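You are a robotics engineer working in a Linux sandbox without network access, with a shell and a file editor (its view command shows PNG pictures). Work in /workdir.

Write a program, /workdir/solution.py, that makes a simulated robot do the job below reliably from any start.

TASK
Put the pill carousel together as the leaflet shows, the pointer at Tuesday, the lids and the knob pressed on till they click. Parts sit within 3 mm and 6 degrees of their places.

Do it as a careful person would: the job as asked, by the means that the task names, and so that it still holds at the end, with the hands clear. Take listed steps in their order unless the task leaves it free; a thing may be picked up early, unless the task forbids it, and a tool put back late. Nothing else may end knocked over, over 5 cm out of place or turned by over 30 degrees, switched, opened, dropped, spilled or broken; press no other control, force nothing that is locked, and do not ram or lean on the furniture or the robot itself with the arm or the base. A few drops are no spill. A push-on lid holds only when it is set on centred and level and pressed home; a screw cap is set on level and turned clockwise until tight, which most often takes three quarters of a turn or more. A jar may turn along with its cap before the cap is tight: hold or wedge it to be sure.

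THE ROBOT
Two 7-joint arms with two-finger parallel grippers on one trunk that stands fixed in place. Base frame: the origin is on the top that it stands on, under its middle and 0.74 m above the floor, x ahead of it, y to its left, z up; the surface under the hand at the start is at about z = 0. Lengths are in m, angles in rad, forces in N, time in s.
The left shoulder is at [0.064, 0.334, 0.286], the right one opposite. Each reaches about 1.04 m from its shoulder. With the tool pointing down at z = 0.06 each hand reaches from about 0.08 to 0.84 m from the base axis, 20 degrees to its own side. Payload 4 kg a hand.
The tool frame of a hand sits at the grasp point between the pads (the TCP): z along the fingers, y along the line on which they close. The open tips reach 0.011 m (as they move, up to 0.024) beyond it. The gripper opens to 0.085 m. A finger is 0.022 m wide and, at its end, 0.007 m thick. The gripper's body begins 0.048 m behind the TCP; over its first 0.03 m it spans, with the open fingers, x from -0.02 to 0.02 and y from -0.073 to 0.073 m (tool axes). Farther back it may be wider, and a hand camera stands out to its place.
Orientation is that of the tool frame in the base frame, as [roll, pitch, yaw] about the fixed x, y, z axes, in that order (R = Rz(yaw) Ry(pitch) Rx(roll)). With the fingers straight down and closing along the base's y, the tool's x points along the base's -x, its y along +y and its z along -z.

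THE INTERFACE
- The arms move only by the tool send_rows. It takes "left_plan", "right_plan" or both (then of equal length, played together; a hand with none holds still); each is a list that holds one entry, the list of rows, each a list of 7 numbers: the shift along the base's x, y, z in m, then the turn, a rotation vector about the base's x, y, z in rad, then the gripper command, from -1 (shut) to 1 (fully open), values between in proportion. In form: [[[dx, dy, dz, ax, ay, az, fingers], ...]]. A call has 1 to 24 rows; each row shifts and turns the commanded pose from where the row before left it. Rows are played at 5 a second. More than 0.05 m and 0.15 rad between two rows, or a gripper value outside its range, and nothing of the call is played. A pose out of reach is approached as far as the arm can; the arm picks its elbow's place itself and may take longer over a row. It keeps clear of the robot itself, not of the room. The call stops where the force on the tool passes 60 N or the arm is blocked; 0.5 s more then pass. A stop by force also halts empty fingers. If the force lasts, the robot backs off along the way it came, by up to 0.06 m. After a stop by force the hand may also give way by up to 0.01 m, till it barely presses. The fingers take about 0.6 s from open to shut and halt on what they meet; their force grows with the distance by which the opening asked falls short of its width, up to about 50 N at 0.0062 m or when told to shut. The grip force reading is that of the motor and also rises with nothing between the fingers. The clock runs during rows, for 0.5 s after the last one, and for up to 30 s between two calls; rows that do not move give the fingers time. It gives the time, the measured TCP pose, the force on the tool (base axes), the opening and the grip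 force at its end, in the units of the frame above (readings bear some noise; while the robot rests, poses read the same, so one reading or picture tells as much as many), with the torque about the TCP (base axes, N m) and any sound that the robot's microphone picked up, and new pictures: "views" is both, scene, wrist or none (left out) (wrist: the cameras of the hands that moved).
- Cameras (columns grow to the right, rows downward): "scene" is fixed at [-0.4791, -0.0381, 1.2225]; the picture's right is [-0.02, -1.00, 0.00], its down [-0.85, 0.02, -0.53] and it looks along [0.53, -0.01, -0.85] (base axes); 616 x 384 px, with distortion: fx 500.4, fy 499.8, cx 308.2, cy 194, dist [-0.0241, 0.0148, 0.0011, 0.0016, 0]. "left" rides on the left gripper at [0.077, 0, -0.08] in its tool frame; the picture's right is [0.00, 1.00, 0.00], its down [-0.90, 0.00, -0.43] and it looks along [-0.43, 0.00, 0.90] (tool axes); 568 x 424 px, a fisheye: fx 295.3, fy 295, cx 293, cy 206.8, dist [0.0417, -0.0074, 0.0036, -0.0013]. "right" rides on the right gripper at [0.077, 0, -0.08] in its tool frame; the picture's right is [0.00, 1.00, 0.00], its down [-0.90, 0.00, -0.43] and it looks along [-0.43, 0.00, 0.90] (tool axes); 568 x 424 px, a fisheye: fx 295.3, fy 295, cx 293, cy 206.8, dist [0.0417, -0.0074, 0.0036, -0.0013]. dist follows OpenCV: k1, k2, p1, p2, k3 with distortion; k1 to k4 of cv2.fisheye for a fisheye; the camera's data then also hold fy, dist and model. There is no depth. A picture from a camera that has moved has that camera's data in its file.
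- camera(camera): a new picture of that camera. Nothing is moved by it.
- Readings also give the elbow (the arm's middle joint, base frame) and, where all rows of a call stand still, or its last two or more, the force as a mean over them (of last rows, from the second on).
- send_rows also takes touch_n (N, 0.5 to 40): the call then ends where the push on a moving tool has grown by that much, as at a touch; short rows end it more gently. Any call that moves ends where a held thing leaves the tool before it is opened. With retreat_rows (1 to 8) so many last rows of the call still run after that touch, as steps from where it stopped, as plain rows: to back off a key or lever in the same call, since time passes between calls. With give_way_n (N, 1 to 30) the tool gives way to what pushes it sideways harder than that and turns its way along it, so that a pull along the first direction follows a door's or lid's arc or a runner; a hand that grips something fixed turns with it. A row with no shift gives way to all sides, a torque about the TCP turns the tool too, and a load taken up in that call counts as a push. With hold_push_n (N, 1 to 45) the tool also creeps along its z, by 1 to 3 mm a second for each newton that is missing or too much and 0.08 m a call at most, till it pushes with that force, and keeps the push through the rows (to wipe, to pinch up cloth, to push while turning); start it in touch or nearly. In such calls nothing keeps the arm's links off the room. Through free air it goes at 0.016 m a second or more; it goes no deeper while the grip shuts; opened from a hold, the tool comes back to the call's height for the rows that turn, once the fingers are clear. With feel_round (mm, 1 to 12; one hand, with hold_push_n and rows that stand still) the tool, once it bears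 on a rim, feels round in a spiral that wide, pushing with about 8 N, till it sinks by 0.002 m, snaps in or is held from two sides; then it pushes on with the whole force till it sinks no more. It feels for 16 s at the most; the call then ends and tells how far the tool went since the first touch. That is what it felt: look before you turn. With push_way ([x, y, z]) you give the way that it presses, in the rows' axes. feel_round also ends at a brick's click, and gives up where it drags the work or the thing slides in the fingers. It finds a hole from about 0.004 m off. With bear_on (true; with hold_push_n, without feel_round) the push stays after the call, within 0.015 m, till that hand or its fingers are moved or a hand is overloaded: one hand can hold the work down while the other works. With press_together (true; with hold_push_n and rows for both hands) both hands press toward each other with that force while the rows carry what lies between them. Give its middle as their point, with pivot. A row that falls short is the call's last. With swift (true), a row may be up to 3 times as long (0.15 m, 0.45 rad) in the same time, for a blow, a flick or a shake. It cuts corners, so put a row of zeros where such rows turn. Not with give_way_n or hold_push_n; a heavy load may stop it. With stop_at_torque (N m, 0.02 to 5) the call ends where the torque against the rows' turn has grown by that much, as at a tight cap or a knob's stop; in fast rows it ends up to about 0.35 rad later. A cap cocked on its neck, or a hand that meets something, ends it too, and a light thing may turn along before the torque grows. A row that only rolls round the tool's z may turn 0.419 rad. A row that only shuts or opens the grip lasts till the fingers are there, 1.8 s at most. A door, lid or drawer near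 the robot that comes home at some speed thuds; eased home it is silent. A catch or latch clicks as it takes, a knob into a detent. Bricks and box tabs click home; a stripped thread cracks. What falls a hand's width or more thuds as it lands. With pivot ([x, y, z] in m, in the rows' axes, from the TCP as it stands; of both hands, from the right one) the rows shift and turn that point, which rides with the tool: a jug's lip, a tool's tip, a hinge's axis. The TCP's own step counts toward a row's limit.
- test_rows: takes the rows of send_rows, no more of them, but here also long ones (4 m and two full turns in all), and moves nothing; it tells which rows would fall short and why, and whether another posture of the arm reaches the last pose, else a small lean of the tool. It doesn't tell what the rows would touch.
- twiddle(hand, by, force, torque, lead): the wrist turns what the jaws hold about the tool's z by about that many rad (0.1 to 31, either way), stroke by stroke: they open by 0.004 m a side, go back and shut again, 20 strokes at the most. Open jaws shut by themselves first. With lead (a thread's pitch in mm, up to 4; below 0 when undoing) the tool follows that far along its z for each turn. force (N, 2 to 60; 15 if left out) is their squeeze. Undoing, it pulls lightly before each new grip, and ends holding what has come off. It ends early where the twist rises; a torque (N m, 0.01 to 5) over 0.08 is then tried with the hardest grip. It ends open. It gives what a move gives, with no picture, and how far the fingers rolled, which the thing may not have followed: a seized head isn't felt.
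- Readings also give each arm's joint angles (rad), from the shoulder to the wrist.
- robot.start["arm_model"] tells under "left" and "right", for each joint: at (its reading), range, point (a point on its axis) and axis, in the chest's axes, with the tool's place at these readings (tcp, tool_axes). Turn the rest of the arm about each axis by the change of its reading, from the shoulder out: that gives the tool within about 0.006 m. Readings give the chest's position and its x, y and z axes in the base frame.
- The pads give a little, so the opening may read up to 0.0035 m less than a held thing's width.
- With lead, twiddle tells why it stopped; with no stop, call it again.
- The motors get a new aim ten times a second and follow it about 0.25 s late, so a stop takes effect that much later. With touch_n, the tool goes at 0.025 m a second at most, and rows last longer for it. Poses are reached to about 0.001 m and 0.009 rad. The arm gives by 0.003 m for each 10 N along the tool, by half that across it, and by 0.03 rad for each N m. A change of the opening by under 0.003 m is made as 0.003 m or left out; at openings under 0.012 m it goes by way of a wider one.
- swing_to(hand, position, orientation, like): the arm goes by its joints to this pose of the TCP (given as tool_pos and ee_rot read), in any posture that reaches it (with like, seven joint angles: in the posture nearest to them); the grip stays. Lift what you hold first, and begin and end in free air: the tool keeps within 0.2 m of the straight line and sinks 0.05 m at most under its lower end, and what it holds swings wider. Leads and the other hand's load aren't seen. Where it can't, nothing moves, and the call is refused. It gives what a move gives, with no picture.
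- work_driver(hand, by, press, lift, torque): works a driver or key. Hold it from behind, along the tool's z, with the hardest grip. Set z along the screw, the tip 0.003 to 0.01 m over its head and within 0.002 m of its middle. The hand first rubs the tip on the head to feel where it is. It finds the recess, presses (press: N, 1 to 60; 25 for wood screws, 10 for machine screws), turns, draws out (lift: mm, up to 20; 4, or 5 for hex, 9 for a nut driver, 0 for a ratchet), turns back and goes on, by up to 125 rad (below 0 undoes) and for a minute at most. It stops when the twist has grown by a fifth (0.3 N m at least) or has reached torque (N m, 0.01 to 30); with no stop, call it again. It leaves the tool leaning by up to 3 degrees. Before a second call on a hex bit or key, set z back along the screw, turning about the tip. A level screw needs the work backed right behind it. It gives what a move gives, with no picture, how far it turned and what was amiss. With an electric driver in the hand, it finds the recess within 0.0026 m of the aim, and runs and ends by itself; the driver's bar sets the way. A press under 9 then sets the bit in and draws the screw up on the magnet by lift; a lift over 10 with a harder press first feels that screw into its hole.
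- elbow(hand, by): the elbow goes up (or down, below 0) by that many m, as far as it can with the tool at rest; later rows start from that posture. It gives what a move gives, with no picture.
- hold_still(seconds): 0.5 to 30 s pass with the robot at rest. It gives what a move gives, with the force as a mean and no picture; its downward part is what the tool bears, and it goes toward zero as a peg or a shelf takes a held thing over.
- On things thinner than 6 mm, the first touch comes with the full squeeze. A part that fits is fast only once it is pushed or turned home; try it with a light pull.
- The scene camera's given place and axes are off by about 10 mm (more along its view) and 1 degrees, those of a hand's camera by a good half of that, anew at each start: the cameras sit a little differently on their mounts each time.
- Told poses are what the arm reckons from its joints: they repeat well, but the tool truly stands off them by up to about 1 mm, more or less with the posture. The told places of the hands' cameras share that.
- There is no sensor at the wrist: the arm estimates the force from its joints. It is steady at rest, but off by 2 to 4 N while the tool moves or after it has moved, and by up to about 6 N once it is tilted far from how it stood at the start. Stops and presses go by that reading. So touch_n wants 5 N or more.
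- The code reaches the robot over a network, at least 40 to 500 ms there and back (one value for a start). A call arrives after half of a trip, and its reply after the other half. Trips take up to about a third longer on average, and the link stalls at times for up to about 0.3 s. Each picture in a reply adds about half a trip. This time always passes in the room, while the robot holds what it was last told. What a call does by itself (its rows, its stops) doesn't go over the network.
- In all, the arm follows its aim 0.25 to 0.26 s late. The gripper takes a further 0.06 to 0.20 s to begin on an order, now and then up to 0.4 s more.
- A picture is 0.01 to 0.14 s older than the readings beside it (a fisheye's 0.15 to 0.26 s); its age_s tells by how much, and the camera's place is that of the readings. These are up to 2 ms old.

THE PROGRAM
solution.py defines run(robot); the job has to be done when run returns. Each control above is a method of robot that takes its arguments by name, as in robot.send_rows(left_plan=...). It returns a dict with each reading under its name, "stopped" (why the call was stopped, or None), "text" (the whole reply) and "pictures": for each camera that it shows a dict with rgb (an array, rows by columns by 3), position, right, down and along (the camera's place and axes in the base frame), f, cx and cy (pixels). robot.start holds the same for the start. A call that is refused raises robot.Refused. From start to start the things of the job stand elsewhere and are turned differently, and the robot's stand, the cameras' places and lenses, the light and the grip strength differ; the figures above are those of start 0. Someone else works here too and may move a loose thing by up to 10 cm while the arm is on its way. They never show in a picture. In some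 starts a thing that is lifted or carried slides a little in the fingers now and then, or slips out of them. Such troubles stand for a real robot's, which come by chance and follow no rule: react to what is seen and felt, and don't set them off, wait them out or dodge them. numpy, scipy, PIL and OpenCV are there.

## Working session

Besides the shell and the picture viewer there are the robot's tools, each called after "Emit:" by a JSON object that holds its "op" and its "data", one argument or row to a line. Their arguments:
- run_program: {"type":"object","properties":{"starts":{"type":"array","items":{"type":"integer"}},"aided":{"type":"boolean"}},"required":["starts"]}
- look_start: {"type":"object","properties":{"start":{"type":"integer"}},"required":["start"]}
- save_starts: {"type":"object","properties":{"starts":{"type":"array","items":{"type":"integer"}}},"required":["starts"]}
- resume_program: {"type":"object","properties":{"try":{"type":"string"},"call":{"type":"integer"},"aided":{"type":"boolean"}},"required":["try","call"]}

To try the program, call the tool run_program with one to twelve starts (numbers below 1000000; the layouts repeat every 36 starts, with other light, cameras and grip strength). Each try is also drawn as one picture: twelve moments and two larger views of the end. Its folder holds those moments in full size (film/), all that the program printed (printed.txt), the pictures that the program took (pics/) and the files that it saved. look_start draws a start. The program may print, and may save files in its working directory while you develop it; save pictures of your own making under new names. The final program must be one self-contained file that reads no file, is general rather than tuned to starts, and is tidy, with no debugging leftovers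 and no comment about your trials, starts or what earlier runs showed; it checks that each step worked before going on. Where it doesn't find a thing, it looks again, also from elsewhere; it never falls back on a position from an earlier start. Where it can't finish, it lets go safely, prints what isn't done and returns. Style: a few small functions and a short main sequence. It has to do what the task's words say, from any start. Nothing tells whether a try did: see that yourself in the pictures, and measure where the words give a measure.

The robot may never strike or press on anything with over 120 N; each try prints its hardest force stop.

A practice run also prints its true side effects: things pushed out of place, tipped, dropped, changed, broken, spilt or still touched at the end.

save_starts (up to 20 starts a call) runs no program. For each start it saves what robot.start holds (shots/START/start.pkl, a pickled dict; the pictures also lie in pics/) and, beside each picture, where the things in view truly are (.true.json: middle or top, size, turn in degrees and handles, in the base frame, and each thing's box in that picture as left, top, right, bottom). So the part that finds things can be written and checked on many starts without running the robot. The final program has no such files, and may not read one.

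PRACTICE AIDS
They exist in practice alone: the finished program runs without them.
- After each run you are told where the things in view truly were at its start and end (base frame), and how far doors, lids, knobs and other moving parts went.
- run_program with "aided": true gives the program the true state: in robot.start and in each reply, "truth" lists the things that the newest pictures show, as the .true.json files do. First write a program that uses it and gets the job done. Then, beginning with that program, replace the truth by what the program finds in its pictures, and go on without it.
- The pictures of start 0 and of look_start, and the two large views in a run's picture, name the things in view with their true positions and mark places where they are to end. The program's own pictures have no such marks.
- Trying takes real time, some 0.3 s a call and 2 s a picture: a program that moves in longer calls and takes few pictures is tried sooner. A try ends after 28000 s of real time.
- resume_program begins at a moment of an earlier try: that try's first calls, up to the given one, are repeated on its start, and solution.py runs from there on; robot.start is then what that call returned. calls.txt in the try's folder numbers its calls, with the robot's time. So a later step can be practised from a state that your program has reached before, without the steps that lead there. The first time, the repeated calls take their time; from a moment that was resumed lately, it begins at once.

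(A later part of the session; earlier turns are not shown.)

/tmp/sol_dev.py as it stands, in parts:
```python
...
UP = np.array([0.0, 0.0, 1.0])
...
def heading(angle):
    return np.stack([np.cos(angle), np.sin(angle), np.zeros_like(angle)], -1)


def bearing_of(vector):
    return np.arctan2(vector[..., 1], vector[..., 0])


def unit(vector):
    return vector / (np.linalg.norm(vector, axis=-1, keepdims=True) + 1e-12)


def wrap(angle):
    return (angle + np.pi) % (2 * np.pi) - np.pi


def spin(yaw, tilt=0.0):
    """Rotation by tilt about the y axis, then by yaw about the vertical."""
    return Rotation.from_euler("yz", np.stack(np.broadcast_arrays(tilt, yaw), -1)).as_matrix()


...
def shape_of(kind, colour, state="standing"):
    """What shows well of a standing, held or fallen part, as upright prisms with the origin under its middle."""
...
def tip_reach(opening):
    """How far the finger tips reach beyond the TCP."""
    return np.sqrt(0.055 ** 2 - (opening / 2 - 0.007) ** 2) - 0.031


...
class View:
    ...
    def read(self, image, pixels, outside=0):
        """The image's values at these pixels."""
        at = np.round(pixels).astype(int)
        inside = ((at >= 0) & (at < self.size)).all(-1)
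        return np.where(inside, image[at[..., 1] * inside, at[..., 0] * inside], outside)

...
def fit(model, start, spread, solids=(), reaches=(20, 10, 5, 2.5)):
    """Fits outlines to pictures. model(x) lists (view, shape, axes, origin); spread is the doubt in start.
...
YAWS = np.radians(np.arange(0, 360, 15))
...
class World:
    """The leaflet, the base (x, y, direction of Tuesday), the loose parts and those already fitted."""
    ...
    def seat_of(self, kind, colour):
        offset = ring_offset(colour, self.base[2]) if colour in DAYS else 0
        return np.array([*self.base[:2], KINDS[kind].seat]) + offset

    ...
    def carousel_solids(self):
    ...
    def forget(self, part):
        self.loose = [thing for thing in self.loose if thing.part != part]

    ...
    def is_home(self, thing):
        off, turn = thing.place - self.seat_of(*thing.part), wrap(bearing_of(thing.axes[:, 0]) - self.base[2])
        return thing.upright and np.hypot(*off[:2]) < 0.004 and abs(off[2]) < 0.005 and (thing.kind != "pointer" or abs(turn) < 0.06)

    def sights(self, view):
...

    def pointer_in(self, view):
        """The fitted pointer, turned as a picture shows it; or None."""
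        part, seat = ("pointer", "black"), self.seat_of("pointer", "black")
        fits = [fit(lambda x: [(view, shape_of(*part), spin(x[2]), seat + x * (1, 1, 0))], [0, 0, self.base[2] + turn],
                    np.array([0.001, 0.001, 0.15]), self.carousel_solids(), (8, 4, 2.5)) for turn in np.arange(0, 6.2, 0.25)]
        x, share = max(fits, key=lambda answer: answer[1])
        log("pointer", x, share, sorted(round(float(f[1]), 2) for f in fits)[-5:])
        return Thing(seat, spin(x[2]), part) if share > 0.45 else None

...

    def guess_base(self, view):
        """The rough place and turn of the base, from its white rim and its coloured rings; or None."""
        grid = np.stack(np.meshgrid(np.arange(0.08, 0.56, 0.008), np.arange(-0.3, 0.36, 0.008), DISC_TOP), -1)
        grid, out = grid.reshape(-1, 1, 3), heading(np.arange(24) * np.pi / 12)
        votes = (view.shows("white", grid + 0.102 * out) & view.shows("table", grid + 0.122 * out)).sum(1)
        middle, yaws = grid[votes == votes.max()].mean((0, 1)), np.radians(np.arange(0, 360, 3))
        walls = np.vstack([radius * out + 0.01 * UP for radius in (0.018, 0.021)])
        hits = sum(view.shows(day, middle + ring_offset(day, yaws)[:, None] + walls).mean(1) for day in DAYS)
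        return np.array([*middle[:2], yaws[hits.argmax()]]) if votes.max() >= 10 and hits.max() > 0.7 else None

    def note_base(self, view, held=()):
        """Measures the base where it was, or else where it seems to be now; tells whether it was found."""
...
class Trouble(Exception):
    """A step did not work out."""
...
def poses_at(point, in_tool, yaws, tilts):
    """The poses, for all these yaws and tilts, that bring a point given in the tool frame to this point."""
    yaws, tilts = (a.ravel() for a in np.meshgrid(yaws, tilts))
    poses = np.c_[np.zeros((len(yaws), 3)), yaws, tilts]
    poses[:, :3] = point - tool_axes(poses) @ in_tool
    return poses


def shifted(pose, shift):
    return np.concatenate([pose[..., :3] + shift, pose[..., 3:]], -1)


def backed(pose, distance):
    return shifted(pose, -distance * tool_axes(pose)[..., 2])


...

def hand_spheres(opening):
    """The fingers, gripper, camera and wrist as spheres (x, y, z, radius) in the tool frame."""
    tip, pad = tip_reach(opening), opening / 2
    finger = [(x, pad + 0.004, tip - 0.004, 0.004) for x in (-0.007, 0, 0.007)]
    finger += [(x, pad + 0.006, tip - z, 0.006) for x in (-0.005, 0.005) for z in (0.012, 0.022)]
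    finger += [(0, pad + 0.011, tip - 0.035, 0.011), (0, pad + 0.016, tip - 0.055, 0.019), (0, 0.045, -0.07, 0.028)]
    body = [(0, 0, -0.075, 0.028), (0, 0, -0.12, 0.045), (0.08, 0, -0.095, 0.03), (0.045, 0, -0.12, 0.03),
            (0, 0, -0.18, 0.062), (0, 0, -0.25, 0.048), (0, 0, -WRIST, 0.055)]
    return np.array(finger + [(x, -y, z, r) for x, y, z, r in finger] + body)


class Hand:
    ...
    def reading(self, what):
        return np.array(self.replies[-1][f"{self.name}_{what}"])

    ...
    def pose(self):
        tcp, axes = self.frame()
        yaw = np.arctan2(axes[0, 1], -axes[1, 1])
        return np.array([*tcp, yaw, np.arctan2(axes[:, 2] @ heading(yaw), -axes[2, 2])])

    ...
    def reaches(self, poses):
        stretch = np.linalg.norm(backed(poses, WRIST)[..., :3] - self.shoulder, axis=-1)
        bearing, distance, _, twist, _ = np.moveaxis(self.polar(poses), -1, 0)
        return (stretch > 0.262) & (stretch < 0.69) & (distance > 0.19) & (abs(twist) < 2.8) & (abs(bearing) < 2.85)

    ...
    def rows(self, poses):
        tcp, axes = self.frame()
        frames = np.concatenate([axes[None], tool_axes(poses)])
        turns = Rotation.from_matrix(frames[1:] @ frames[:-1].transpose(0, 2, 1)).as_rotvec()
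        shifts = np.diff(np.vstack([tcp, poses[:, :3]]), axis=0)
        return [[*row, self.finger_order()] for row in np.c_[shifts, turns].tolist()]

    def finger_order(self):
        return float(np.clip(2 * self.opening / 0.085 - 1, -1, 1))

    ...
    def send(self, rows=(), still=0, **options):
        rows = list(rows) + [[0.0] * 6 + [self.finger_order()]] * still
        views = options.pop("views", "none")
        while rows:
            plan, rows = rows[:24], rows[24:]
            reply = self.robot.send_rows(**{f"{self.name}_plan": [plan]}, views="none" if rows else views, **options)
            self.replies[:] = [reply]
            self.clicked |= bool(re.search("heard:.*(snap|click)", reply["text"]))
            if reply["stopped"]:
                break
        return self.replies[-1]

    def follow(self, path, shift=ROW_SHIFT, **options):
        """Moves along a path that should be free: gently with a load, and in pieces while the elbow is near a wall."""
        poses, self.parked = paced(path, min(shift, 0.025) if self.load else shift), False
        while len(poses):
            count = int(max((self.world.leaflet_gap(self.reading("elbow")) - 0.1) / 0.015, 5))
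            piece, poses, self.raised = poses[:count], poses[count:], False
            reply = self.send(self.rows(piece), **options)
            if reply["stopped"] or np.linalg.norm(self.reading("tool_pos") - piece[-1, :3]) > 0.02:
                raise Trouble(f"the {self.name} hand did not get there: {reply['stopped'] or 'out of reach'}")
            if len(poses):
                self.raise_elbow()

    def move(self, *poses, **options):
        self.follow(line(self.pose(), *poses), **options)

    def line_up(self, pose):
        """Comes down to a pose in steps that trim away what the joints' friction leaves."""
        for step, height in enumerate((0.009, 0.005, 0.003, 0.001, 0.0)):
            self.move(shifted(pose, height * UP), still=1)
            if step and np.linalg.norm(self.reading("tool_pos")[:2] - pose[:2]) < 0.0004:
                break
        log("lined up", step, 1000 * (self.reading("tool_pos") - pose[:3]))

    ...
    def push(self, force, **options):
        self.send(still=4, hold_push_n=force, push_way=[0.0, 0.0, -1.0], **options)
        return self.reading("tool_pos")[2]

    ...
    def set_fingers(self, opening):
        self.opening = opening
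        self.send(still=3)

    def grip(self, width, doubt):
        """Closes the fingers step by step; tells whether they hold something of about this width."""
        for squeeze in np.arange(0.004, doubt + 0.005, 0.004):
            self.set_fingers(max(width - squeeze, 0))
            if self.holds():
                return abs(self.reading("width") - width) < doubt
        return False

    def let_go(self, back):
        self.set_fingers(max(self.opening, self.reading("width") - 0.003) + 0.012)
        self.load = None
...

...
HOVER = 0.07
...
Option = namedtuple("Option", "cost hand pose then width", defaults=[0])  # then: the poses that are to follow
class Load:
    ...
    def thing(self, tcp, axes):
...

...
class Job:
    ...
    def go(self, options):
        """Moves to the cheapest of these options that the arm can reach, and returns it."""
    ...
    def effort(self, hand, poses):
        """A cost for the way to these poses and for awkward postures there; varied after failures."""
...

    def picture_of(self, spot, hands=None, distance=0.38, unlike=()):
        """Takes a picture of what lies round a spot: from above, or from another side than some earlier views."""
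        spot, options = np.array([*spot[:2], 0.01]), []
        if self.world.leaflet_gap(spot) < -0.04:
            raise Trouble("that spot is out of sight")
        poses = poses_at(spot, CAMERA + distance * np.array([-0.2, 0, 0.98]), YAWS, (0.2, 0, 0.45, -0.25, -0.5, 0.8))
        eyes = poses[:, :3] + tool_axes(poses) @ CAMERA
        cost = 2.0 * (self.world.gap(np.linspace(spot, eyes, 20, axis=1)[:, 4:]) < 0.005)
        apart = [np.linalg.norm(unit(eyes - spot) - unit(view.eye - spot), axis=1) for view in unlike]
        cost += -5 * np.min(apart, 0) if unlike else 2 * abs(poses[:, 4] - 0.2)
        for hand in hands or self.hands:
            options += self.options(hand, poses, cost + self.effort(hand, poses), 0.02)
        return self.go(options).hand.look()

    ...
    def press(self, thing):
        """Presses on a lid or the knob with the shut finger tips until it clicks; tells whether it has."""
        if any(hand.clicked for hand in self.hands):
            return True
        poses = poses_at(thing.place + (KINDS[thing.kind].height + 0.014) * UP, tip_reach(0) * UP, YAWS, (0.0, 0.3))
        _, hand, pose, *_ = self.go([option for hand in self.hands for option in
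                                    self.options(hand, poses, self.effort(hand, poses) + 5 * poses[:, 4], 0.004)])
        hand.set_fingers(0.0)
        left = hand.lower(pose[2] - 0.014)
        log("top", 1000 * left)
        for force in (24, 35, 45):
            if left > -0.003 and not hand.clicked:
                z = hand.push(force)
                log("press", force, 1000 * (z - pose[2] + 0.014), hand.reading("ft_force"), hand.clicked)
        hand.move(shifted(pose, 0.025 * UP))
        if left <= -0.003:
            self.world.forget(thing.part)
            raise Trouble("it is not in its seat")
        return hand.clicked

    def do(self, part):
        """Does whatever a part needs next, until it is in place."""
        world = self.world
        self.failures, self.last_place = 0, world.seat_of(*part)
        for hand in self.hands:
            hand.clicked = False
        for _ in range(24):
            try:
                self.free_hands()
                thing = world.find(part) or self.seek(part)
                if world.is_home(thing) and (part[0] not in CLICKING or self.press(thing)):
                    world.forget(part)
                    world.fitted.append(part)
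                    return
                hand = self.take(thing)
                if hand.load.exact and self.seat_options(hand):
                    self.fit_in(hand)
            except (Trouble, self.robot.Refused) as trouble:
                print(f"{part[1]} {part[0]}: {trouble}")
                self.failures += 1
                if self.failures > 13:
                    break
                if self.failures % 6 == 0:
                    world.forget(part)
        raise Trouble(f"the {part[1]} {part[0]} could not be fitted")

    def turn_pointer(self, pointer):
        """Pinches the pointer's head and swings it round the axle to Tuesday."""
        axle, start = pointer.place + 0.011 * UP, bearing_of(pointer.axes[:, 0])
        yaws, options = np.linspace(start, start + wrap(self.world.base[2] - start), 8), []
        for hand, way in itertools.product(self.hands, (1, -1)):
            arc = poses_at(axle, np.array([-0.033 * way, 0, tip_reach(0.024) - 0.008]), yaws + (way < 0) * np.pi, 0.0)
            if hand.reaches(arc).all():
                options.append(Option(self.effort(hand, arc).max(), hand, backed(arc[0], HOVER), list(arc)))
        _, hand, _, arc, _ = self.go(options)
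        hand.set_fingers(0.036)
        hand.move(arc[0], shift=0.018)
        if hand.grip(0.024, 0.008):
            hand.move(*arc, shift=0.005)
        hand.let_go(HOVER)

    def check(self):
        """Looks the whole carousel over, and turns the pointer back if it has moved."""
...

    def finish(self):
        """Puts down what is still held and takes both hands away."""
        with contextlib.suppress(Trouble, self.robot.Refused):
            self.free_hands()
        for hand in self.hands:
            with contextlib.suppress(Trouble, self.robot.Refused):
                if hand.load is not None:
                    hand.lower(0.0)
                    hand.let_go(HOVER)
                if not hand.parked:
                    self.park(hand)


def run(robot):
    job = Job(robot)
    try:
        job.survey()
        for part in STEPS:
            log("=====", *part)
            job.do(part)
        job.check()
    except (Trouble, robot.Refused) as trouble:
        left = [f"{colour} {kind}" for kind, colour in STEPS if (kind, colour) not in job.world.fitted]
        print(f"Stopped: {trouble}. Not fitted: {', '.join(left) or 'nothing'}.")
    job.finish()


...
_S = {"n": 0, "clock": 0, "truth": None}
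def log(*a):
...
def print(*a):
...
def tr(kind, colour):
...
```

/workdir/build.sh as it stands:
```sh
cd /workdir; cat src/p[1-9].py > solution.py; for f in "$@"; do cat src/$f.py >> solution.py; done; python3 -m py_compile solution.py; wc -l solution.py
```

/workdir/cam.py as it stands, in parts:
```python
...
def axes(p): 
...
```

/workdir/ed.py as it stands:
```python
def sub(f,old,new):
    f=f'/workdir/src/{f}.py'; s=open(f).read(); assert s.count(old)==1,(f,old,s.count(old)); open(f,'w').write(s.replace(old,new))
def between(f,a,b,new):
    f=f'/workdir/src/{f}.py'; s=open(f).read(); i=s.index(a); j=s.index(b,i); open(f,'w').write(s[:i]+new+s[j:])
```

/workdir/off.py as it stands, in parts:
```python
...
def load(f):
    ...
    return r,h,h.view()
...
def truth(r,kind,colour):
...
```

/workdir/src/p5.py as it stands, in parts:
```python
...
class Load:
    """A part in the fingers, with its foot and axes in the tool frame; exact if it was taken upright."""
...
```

```bash
cd /workdir && grep -c NEAR_FIELD src/p5.py && cat > t46.py <<'EOF'
exec(open('off.py').read())
for run in sorted(glob.glob('runs/016*')+glob.glob('runs/015*')+glob.glob('runs/013*')):
    out=[]
    for f in sorted(glob.glob(run+'/view*.pkl')):
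        r=pickle.load(open(f,'rb')); p,b=truth(r,'pointer','black'),truth(r,'base','carousel')
        if p and b and p['foot_top_z'][0]>.055:
            e=(p['yaw']-b['yaw']+90)%180-90
            out.append(f"{f[-9:-4]}:{'H' if r['load'] and r['load']['kind']=='pointer' else 'k' if r['load'] else ''}{e:+d}(b{b['yaw']},est{(np.degrees(r['base'][2])+90-b['yaw']+180)%360-180:+.1f})")
    print(run[5:],*out)
EOF
python3 t46.py
```

```text
2
013_start0Traceback (most recent call last):
  File "/workdir/t46.py", line 8, in <module>
    out.append(f"{f[-9:-4]}:{'H' if r['load'] and r['load']['kind']=='pointer' else 'k' if r['load'] else ''}{e:+d}(b{b['yaw']},est{(np.degrees(r['base'][2])+90-b['yaw']+180)%360-180:+.1f})")
                                                                                                             ^^^^^^
ValueError: Unknown format code 'd' for object of type 'float'
```

```bash
cd /workdir && sed -i 's/{e:+d}/{e:+.0f}/' t46.py && python3 t46.py; for s in 10 12 19; do grep -A22 "===== pointer" runs/016_start$s/log.txt | grep -v " go " | cut -c1-200; done
```

```text
013_start0
013_start6 0911r:H+1(b-99.0,est+0.5) 0919r:-1(b-99.0,est-0.1) 0924l:-1(b-99.0,est-0.1) 0936l:-1(b-99.0,est-0.1) 0940l:-1(b-99.0,est-0.1) 0948r:-1(b-99.0,est-0.1) 0956l:-1(b-99.0,est-0.1) 0966r:-1(b-99.0,est-0.1) 0972l:-1(b-99.0,est-0.1) 0976l:-1(b-99.0,est-0.1) 0980l:-1(b-99.0,est-0.1) 0986l:-1(b-99.0,est-0.1) 0989l:-1(b-99.0,est-0.1) 0993l:-1(b-99.0,est-0.1) 1009l:-1(b-99.0,est-0.1) 1013l:-1(b-99.0,est-0.1) 1016l:-1(b-99.0,est-0.1) 1020l:-1(b-99.0,est-0.1) 1024l:-1(b-99.0,est-0.1) 1031r:-1(b-99.0,est-0.1) 1036l:-1(b-99.0,est-0.1) 1039l:-1(b-99.0,est-0.1) 1043l:-1(b-99.0,est-0.1) 1049r:-1(b-99.0,est+0.0) 1055r:-1(b-99.0,est+0.0) 1061r:-1(b-99.0,est+0.0) 1071r:-1(b-99.0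,est+0.0)
013_start8
013_start9
015_start0
016_start10 0452r:H+0(b-91.0,est+0.6) 0460r:-2(b-91.0,est+0.4) 0465l:-2(b-91.0,est+0.3) 0472l:k-2(b-91.0,est+0.3) 0488l:-2(b-91.0,est+0.3) 0502l:-2(b-91.0,est+0.4)
016_start12 0405r:H+0(b-10.0,est-0.0) 0416r:-4(b-10.0,est-0.3) 0423l:-4(b-10.0,est-0.4) 0430l:k-4(b-10.0,est-0.4) 0449l:-4(b-10.0,est-0.1)
016_start13 0456r:H-1(b-85.0,est+0.1) 0466r:+0(b-85.0,est-0.3) 0472l:+0(b-85.0,est-0.3) 0481l:k+0(b-85.0,est-0.3) 0498l:+0(b-85.0,est-0.2)
016_start15 0394r:H+2(b1.0,est+0.7) 0401r:+2(b1.0,est+0.5) 0407l:+2(b1.0,est+0.5) 0414l:k+2(b1.0,est+0.5) 0429l:+2(b1.0,est+0.6)
016_start16 0458r:H-2(b-88.0,est+0.3) 0467r:-2(b-88.0,est-0.3) 0472l:-2(b-88.0,est-0.3) 0479l:k-2(b-88.0,est-0.3) 0497l:-2(b-88.0,est-0.1)
016_start17 0514r:H-2(b-179.0,est-0.6) 0521r:-1(b-179.0,est-0.3) 0527l:-1(b-179.0,est-0.4) 0535l:k-1(b-179.0,est-0.4) 0554l:-1(b-179.0,est-0.4)
016_start18 0401r:H+0(b-94.0,est+0.6) 0410r:+0(b-94.0,est+0.6) 0415l:+0(b-94.0,est+0.7) 0423l:k+0(b-94.0,est+0.7) 0442l:+0(b-94.0,est+0.4) 0445l:+0(b-94.0,est+0.3) 0460l:+0(b-94.0,est+0.5)
016_start19 0445r:H+0(b-90.0,est+0.0) 0454r:-3(b-90.0,est-0.5) 0459l:-3(b-90.0,est-0.5) 0466l:k-3(b-90.0,est-0.5) 0481l:-3(b-90.0,est-0.1) 0493l:-3(b-90.0,est-0.3) 0505l:-3(b-90.0,est-0.2) 0508l:-3(b-90.0,est-0.0) 0511l:-3(b-90.0,est-0.0)
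[440 648s] ===== pointer black
[445 656s] measure [ 0.5521 -0.4773  0.    ] [-0.0019 -0.0002  0.1144] 0.82 ([0.547, -0.492, 0.005], [0.0, 0.009], -11.0, 0)
[448 661s] width 0.0293 0.026 16.7 [0.4573 0.521  1.1849]
[452 668s] load [-0.6293  0.     26.6011] [-0.5624  0.3779  0.2712] 0.8393 [-0.3776  0.38    0.0165] 0.8727 -0.0078 [-16.1, 5.1, 26.7, 0]
[452 668s] base [ 0.3016 -0.0835 -0.0003  3.1315] 0.6766
[456 672s] lined up 2 [ 0.0263 -0.1682  2.8845]
[457 675s] touch [-0.5737  0.3318 -0.3155] [-1.4  0.6  2.6]
[460 678s] base [ 0.3015 -0.0834 -0.0006  3.1288] 0.8326
[460 678s] measure [ 0.3015 -0.0834  0.062 ] [-0.0005 -0.0003 -0.031 ] 0.74 ([0.285, -0.082, 0.067], [0.062, 0.071], -93.0, 0)
[460 678s] ===== knob white
[465 686s] measure [0.367  0.2145 0.    ] [0.0003 0.0004 0.    ] 0.9167 None
[468 690s] width 0.0317 0.0276 20.8 [0.6169 0.4185 0.5086]
[472 696s] load [-0.6148  0.     31.8002] [-1.1264 -0.7669 -0.2496] 0.7179 [-1.2791 -0.7478 -0.0039] 0.6923 0.0 None
[472 696s] base [ 0.3024 -0.0827 -0.      3.1287] 0.7206
[476 700s] lined up 2 [-0.363   0.0179  3.2037]
[477 702s] touch [-0.763   0.3179  1.5037] [3.  1.3 1.4]
[483 709s] top 1.7473
[484 710s] !! None ['heard: snap']
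[394 601s] ===== pointer black
[397 607s] measure [ 0.3439 -0.3365 -0.    ] [0.0003 0.0006 0.0315] 0.63 ([0.329, -0.338, 0.005], [0.0, 0.009], -85.0, 0)
[400 611s] width 0.0297 0.026 16.8 [ 0.1873 -0.0123  0.5849]
[405 619s] load [-0.1323  0.     26.    ] [-0.9875 -0.3091  1.0111] 0.6957 [-0.4396 -0.2588  0.0111] 0.7333 0.0075 [-15.0, 5.5, 25.7, 0]
[405 619s] base [0.229  0.1086 0.0002 4.5327] 0.687
[411 626s] lined up 4 [0.5508 0.1388 0.4901]
[412 628s] touch [-0.4492 -0.7612 10.3901] [-0.9 -0.7 -0.1]
[413 631s] !! stopped in row 4 (right hand): it sank and bears again, or is held from two sides; the commanded pose is now the measured one ['the right tool went since the first touch: [0.0003, 0.0002
[413 631s] feel [-0.3492 -0.3612 -0.3099] [-2.3 -1.8  0. ] ['the right tool went since the first touch: [0.0003, 0.0002, -0.0093]']
[416 635s] base [ 0.2289  0.1087 -0.0001  4.5311] 0.7703
[416 635s] measure [0.2289 0.1087 0.062 ] [-0.0005 -0.0006 -0.0442] 0.68 ([0.225, 0.093, 0.067], [0.062, 0.071], -14.0, 0)
[416 635s] ===== knob white
[423 649s] measure [0.3286 0.4766 0.    ] [ 0.0002  0.0003 -0.    ] 0.8542 None
[426 653s] width 0.0317 0.0276 21.1 [-0.4519 -0.7945  0.7086]
[430 660s] load [ 0.639   0.     31.9974] [-0.4347  0.5494  0.2047] 0.7436 [-0.3025  0.5567  0.0082] 0.7436 -0.0 None
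[430 660s] base [ 0.2285  0.1076 -0.      4.5362] 0.7066
[436 667s] lined up 4 [ 0.7563 -0.2278  0.2944]
[437 669s] touch [-0.0437  0.0722  1.3944] [ 0.  -0.8  1.8]
[433 611s] ===== pointer black
[438 619s] measure [ 0.4945 -0.2863  0.    ] [0.0006 0.0005 0.0794] 0.74 ([0.491, -0.27, 0.005], [0.0, 0.009], -162.0, 0)
[441 623s] width 0.0296 0.026 19.5 [ 0.2503 -0.2635  0.6849]
[445 629s] load [ 0.0696  0.     26.1   ] [-1.3383 -0.6712  0.1854] 0.8333 [-1.2333 -0.6353  0.0165] 0.8592 0.0026 [15.0, -5.4, 26.1, 0]
[445 629s] base [0.3    0.0178 0.0001 3.1323] 0.834
[450 634s] lined up 3 [-0.3043  0.0202  1.976 ]
[451 637s] touch [-0.0043 -0.3798  0.076 ] [1.4 0.5 0.6]
[454 641s] base [ 0.3001  0.0177 -0.0001  3.1325] 0.9222
[454 641s] measure [0.3001 0.0177 0.062 ] [ 0.0003 -0.0002 -0.0399] 0.67 ([0.283, 0.02, 0.067], [0.062, 0.071], -93.0, 0)
[454 641s] ===== knob white
[459 650s] measure [0.4943 0.3725 0.    ] [ 0.0007 -0.0022  0.    ] 0.625 None
[462 654s] width 0.0314 0.0276 16.8 [ 0.114  -0.0492 -0.0914]
[466 661s] load [ 0.1105  0.     31.1992] [-0.7509 -0.9215 -0.4665] 0.8462 [-1.1259 -0.9014 -0.0256] 0.8462 -0.0 None
[466 661s] base [0.3    0.0195 0.0001 3.1394] 0.687
[469 664s] lined up 1 [-0.1359  0.3047  4.6319]
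[470 666s] touch [-0.4359  0.2047  2.1319] [-1.2 -0.5  2.2]
[476 673s] top 2.3473
[477 674s] !! None ['heard: snap']
```

```bash
cd /workdir && python3 - <<'EOF'
from ed import *
# pointer handling
sub('p3','''        off, turn = thing.place - self.seat_of(*thing.part), wrap(bearing_of(thing.axes[:, 0]) - self.base[2])
        return thing.upright and np.hypot(*off[:2]) < 0.004 and abs(off[2]) < 0.005 and (thing.kind != "pointer" or abs(turn) < 0.06)
''','''        off = thing.place - self.seat_of(*thing.part)
        return thing.upright and np.hypot(*off[:2]) < 0.004 and abs(off[2]) < 0.005
''')
between('p3','''    def pointer_in(self, view):''','''    def guess_base(self, view):''','''    def pointer_turn(self, view):
        """How far from Tuesday a picture shows the fitted pointer to be turned; None if it does not show."""
        shape, seat = shape_of("pointer", "black"), self.seat_of("pointer", "black")
        fits = [fit(lambda x: [(view, shape, spin(self.base[2] + x[2]), seat + x * (1, 1, 0))], [0, 0, turn],
                    np.array([0.001, 0.001, 0.15]), self.carousel_solids(), (8, 4, 2.5)) for turn in YAWS]
        x, share = max(fits, key=lambda answer: answer[1])
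        log("pointer", x, share, sorted(round(float(f[1]), 2) for f in fits)[-5:], tr("pointer", "black"), tr("base", "carousel"))
        return wrap(x[2]) if share > 0.55 else None

''')
between('p5','''    def turn_pointer(self, pointer):''','''    def finish(self):''','''    def turn_pointer(self, turn):
        """Pinches the pointer's head and swings it round the axle, from this turn to Tuesday."""
        axle, options = self.world.seat_of("pointer", "black") + 0.011 * UP, []
        yaws = self.world.base[2] + np.linspace(turn, 0, 8)
        for hand, way in itertools.product(self.hands, (1, -1)):
            arc = poses_at(axle, np.array([-0.033 * way, 0, tip_reach(0.024) - 0.008]), yaws + (way < 0) * np.pi, 0.0)
            if hand.reaches(arc).all():
                options.append(Option(self.effort(hand, arc).max(), hand, backed(arc[0], HOVER), list(arc)))
        _, hand, _, arc, _ = self.go(options)
        hand.set_fingers(0.036)
        hand.line_up(arc[0])
        if hand.grip(0.024, 0.008):
            hand.move(*arc, shift=0.005, still=1)
        log("turned", hand.reading("width"), 1000 * (hand.pose() - arc[-1]), hand.reading("ft_force"))
        hand.let_go(HOVER)

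    def set_pointer(self):
        """Looks at the pointer from Tuesday's side, and turns it until it points there."""
        world = self.world
        for self.failures in range(8):
            with contextlib.suppress(Trouble, self.robot.Refused):
                view = self.picture_of(world.base[:2], distance=0.3, side=unit(UP + 0.4 * heading(world.base[2])))
                turn = world.pointer_turn(view) if world.note_base(view) else None
                if turn is not None and abs(turn) < 0.05:
                    return
                if turn is not None:
                    self.turn_pointer(turn)
        raise Trouble("the pointer could not be set to Tuesday")

''')
sub('p5','''            job.do(part)
        job.check()
''','''            job.do(part)
            if part[0] in ("pointer", "knob"):
                job.set_pointer()
''')
sub('p5','''    def picture_of(self, spot, hands=None, distance=0.38, unlike=()):
        """Takes a picture of what lies round a spot: from above, or from another side than some earlier views."""''',
'''    def picture_of(self, spot, hands=None, distance=0.38, side=UP, unlike=()):
        """Takes a picture of what lies round a spot: from about this side, or from another than some earlier views."""''')
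sub('p5','''cost += -5 * np.min(apart, 0) if unlike else 2 * abs(poses[:, 4] - 0.2)''','''cost += -5 * np.min(apart, 0) if unlike else 2 * np.linalg.norm(unit(eyes - spot) - side, axis=1)''')
# rows that are too long
sub('p4','''        rows = list(rows) + [[0.0] * 6 + [self.finger_order()]] * still
''','''        rows = [piece for row in rows for piece in split(row)] + [[0.0] * 6 + [self.finger_order()]] * still
''')
sub('p4','''def hand_spheres(opening):''','''def split(row):
    """A row in as many equal pieces as the limits on a row call for."""
    count = int(max(np.linalg.norm(row[:3]) / 0.049, np.linalg.norm(row[3:6]) / 0.148)) + 1
    return [[step / count for step in row[:6]] + row[6:]] * count


def hand_spheres(opening):''')
sub('p4','''                raise Trouble(f"the {self.name} hand did not get there''','''                log("off", 1000 * (self.reading("tool_pos") - piece[-1, :3]))
                raise Trouble(f"the {self.name} hand did not get there''')
between('p5','''        for force in (24, 35, 45):''','''    def do(self, part):''','''        level = -0.003 < left < 0.0045
        for force in (24, 35, 45):
            if level and not hand.clicked:
                z = hand.push(force)
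                log("press", force, 1000 * (z - pose[2] + 0.014), hand.reading("ft_force"), hand.clicked)
        hand.send(hand.rows(pose[None]), still=1)
        log("risen", 1000 * (hand.pose() - pose))
        hand.move(shifted(pose, 0.025 * UP))
        if not level:
            self.world.forget(thing.part)
            raise Trouble("it is not level in its seat")
        return hand.clicked

''')
EOF
grep -h "\] top" runs/01[2356]*/log.txt | awk '{print $4}' | sort -n | awk '{a[NR]=$1} END{print a[1],a[2],a[3],a[int(NR/2)],a[NR-3],a[NR-2],a[NR-1],a[NR],NR}'
cat > t47.py <<'EOF'
exec(open('off.py').read())
for run in sorted(glob.glob('runs/016*')):
    for f in sorted(glob.glob(run+'/view*.pkl')):
        r=pickle.load(open(f,'rb'))
        if ('pointer','black') not in r['fitted'] or r['load']: continue
        r,h,v=load(f); w=World(r['leaflet']); w.base=r['base']; w.fitted=r['fitted']
        if np.linalg.norm(v.eye[:2]-w.base[:2])>.25: continue
        ok=w.note_base(v); L=[]; log=lambda *a:L.append(a); t=w.pointer_turn(v); log=lambda *a:None
        p,b=truth(r,'pointer','black'),truth(r,'base','carousel')
        u=unit(v.eye-(*w.base[:2],0))@spin(w.base[2])
        print(f[9:],ok,u.round(1),t and round(np.degrees(t),1),L[0][3],p and b and (p['yaw']-b['yaw']+90)%180-90)
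EOF
python3 t47.py
```

```text
0.4473 0.4473 0.7473 1.6473 2.0473 2.1473 2.2473 2.3473 91
start10/view0488l.pkl True [-0.4 -0.2  0.9] None [0.39, 0.42, 0.42, 0.49, 0.51] -2.0
start10/view0502l.pkl True [0.4 0.  0.9] -0.1 [0.42, 0.43, 0.67, 0.72, 0.74] -2.0
start12/view0449l.pkl True [0.3 0.3 0.9] -2.7 [0.38, 0.4, 0.46, 0.52, 0.74] -4.0
start13/view0498l.pkl True [-0.4  0.2  0.9] -0.2 [0.5, 0.53, 0.6, 0.67, 0.68] 0.0
start15/view0429l.pkl True [-0.1  0.4  0.9] 0.8 [0.57, 0.58, 0.66, 0.69, 0.7] 2.0
start16/view0497l.pkl True [-0.3  0.3  0.9] -0.5 [0.66, 0.68, 0.74, 0.76, 0.76] -2.0
start17/view0554l.pkl True [-0.  -0.4  0.9] 0.8 [0.38, 0.42, 0.6, 0.75, 0.75] -1.0
start18/view0442l.pkl True [-0.4 -0.1  0.9] None [0.42, 0.43, 0.44, 0.45, 0.5] 0.0
start18/view0445l.pkl True [-0.4 -0.1  0.9] None [0.44, 0.45, 0.46, 0.46, 0.51] 0.0
start18/view0460l.pkl True [0.4 0.  0.9] -1.0 [0.45, 0.45, 0.48, 0.68, 0.69] 0.0
start19/view0481l.pkl True [-0.4  0.1  0.9] None [0.4, 0.42, 0.46, 0.46, 0.54] -3.0
start19/view0493l.pkl True [-0.4  0.1  0.9] 177.7 [0.38, 0.39, 0.54, 0.55, 0.56] -3.0
start19/view0505l.pkl True [-0.2 -0.4  0.9] -1.5 [0.48, 0.48, 0.53, 0.58, 0.59] -3.0
start19/view0508l.pkl True [-0.1 -0.4  0.9] -2.1 [0.36, 0.38, 0.63, 0.66, 0.67] -3.0
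start19/view0511l.pkl True [-0.1  0.4  0.9] -2.4 [0.38, 0.47, 0.59, 0.6, 0.65] -3.0
```

```bash
cd /workdir && sed -i 's/abs(turn) < 0.05:/abs(turn) < 0.045:/' src/p5.py && cat > src/exp2.py <<'EOF'


# ---- mis-set pointer
_nose = Load.nose
def _exp_nose(self):
    return _nose(self) + (self.kind == "pointer") * _S["twist"]
Load.nose = _exp_nose
_run2 = run
def run(robot):
    _S["twist"] = np.random.default_rng(int(1e4 * robot.start["left_tool_pos"][0])).choice([0.07, -0.1, 0.15, -0.4, 0.7])
    log("twist", _S["twist"])
    _run2(robot)
EOF
sh build.sh dev exp2
```

```text
1540 solution.py
```

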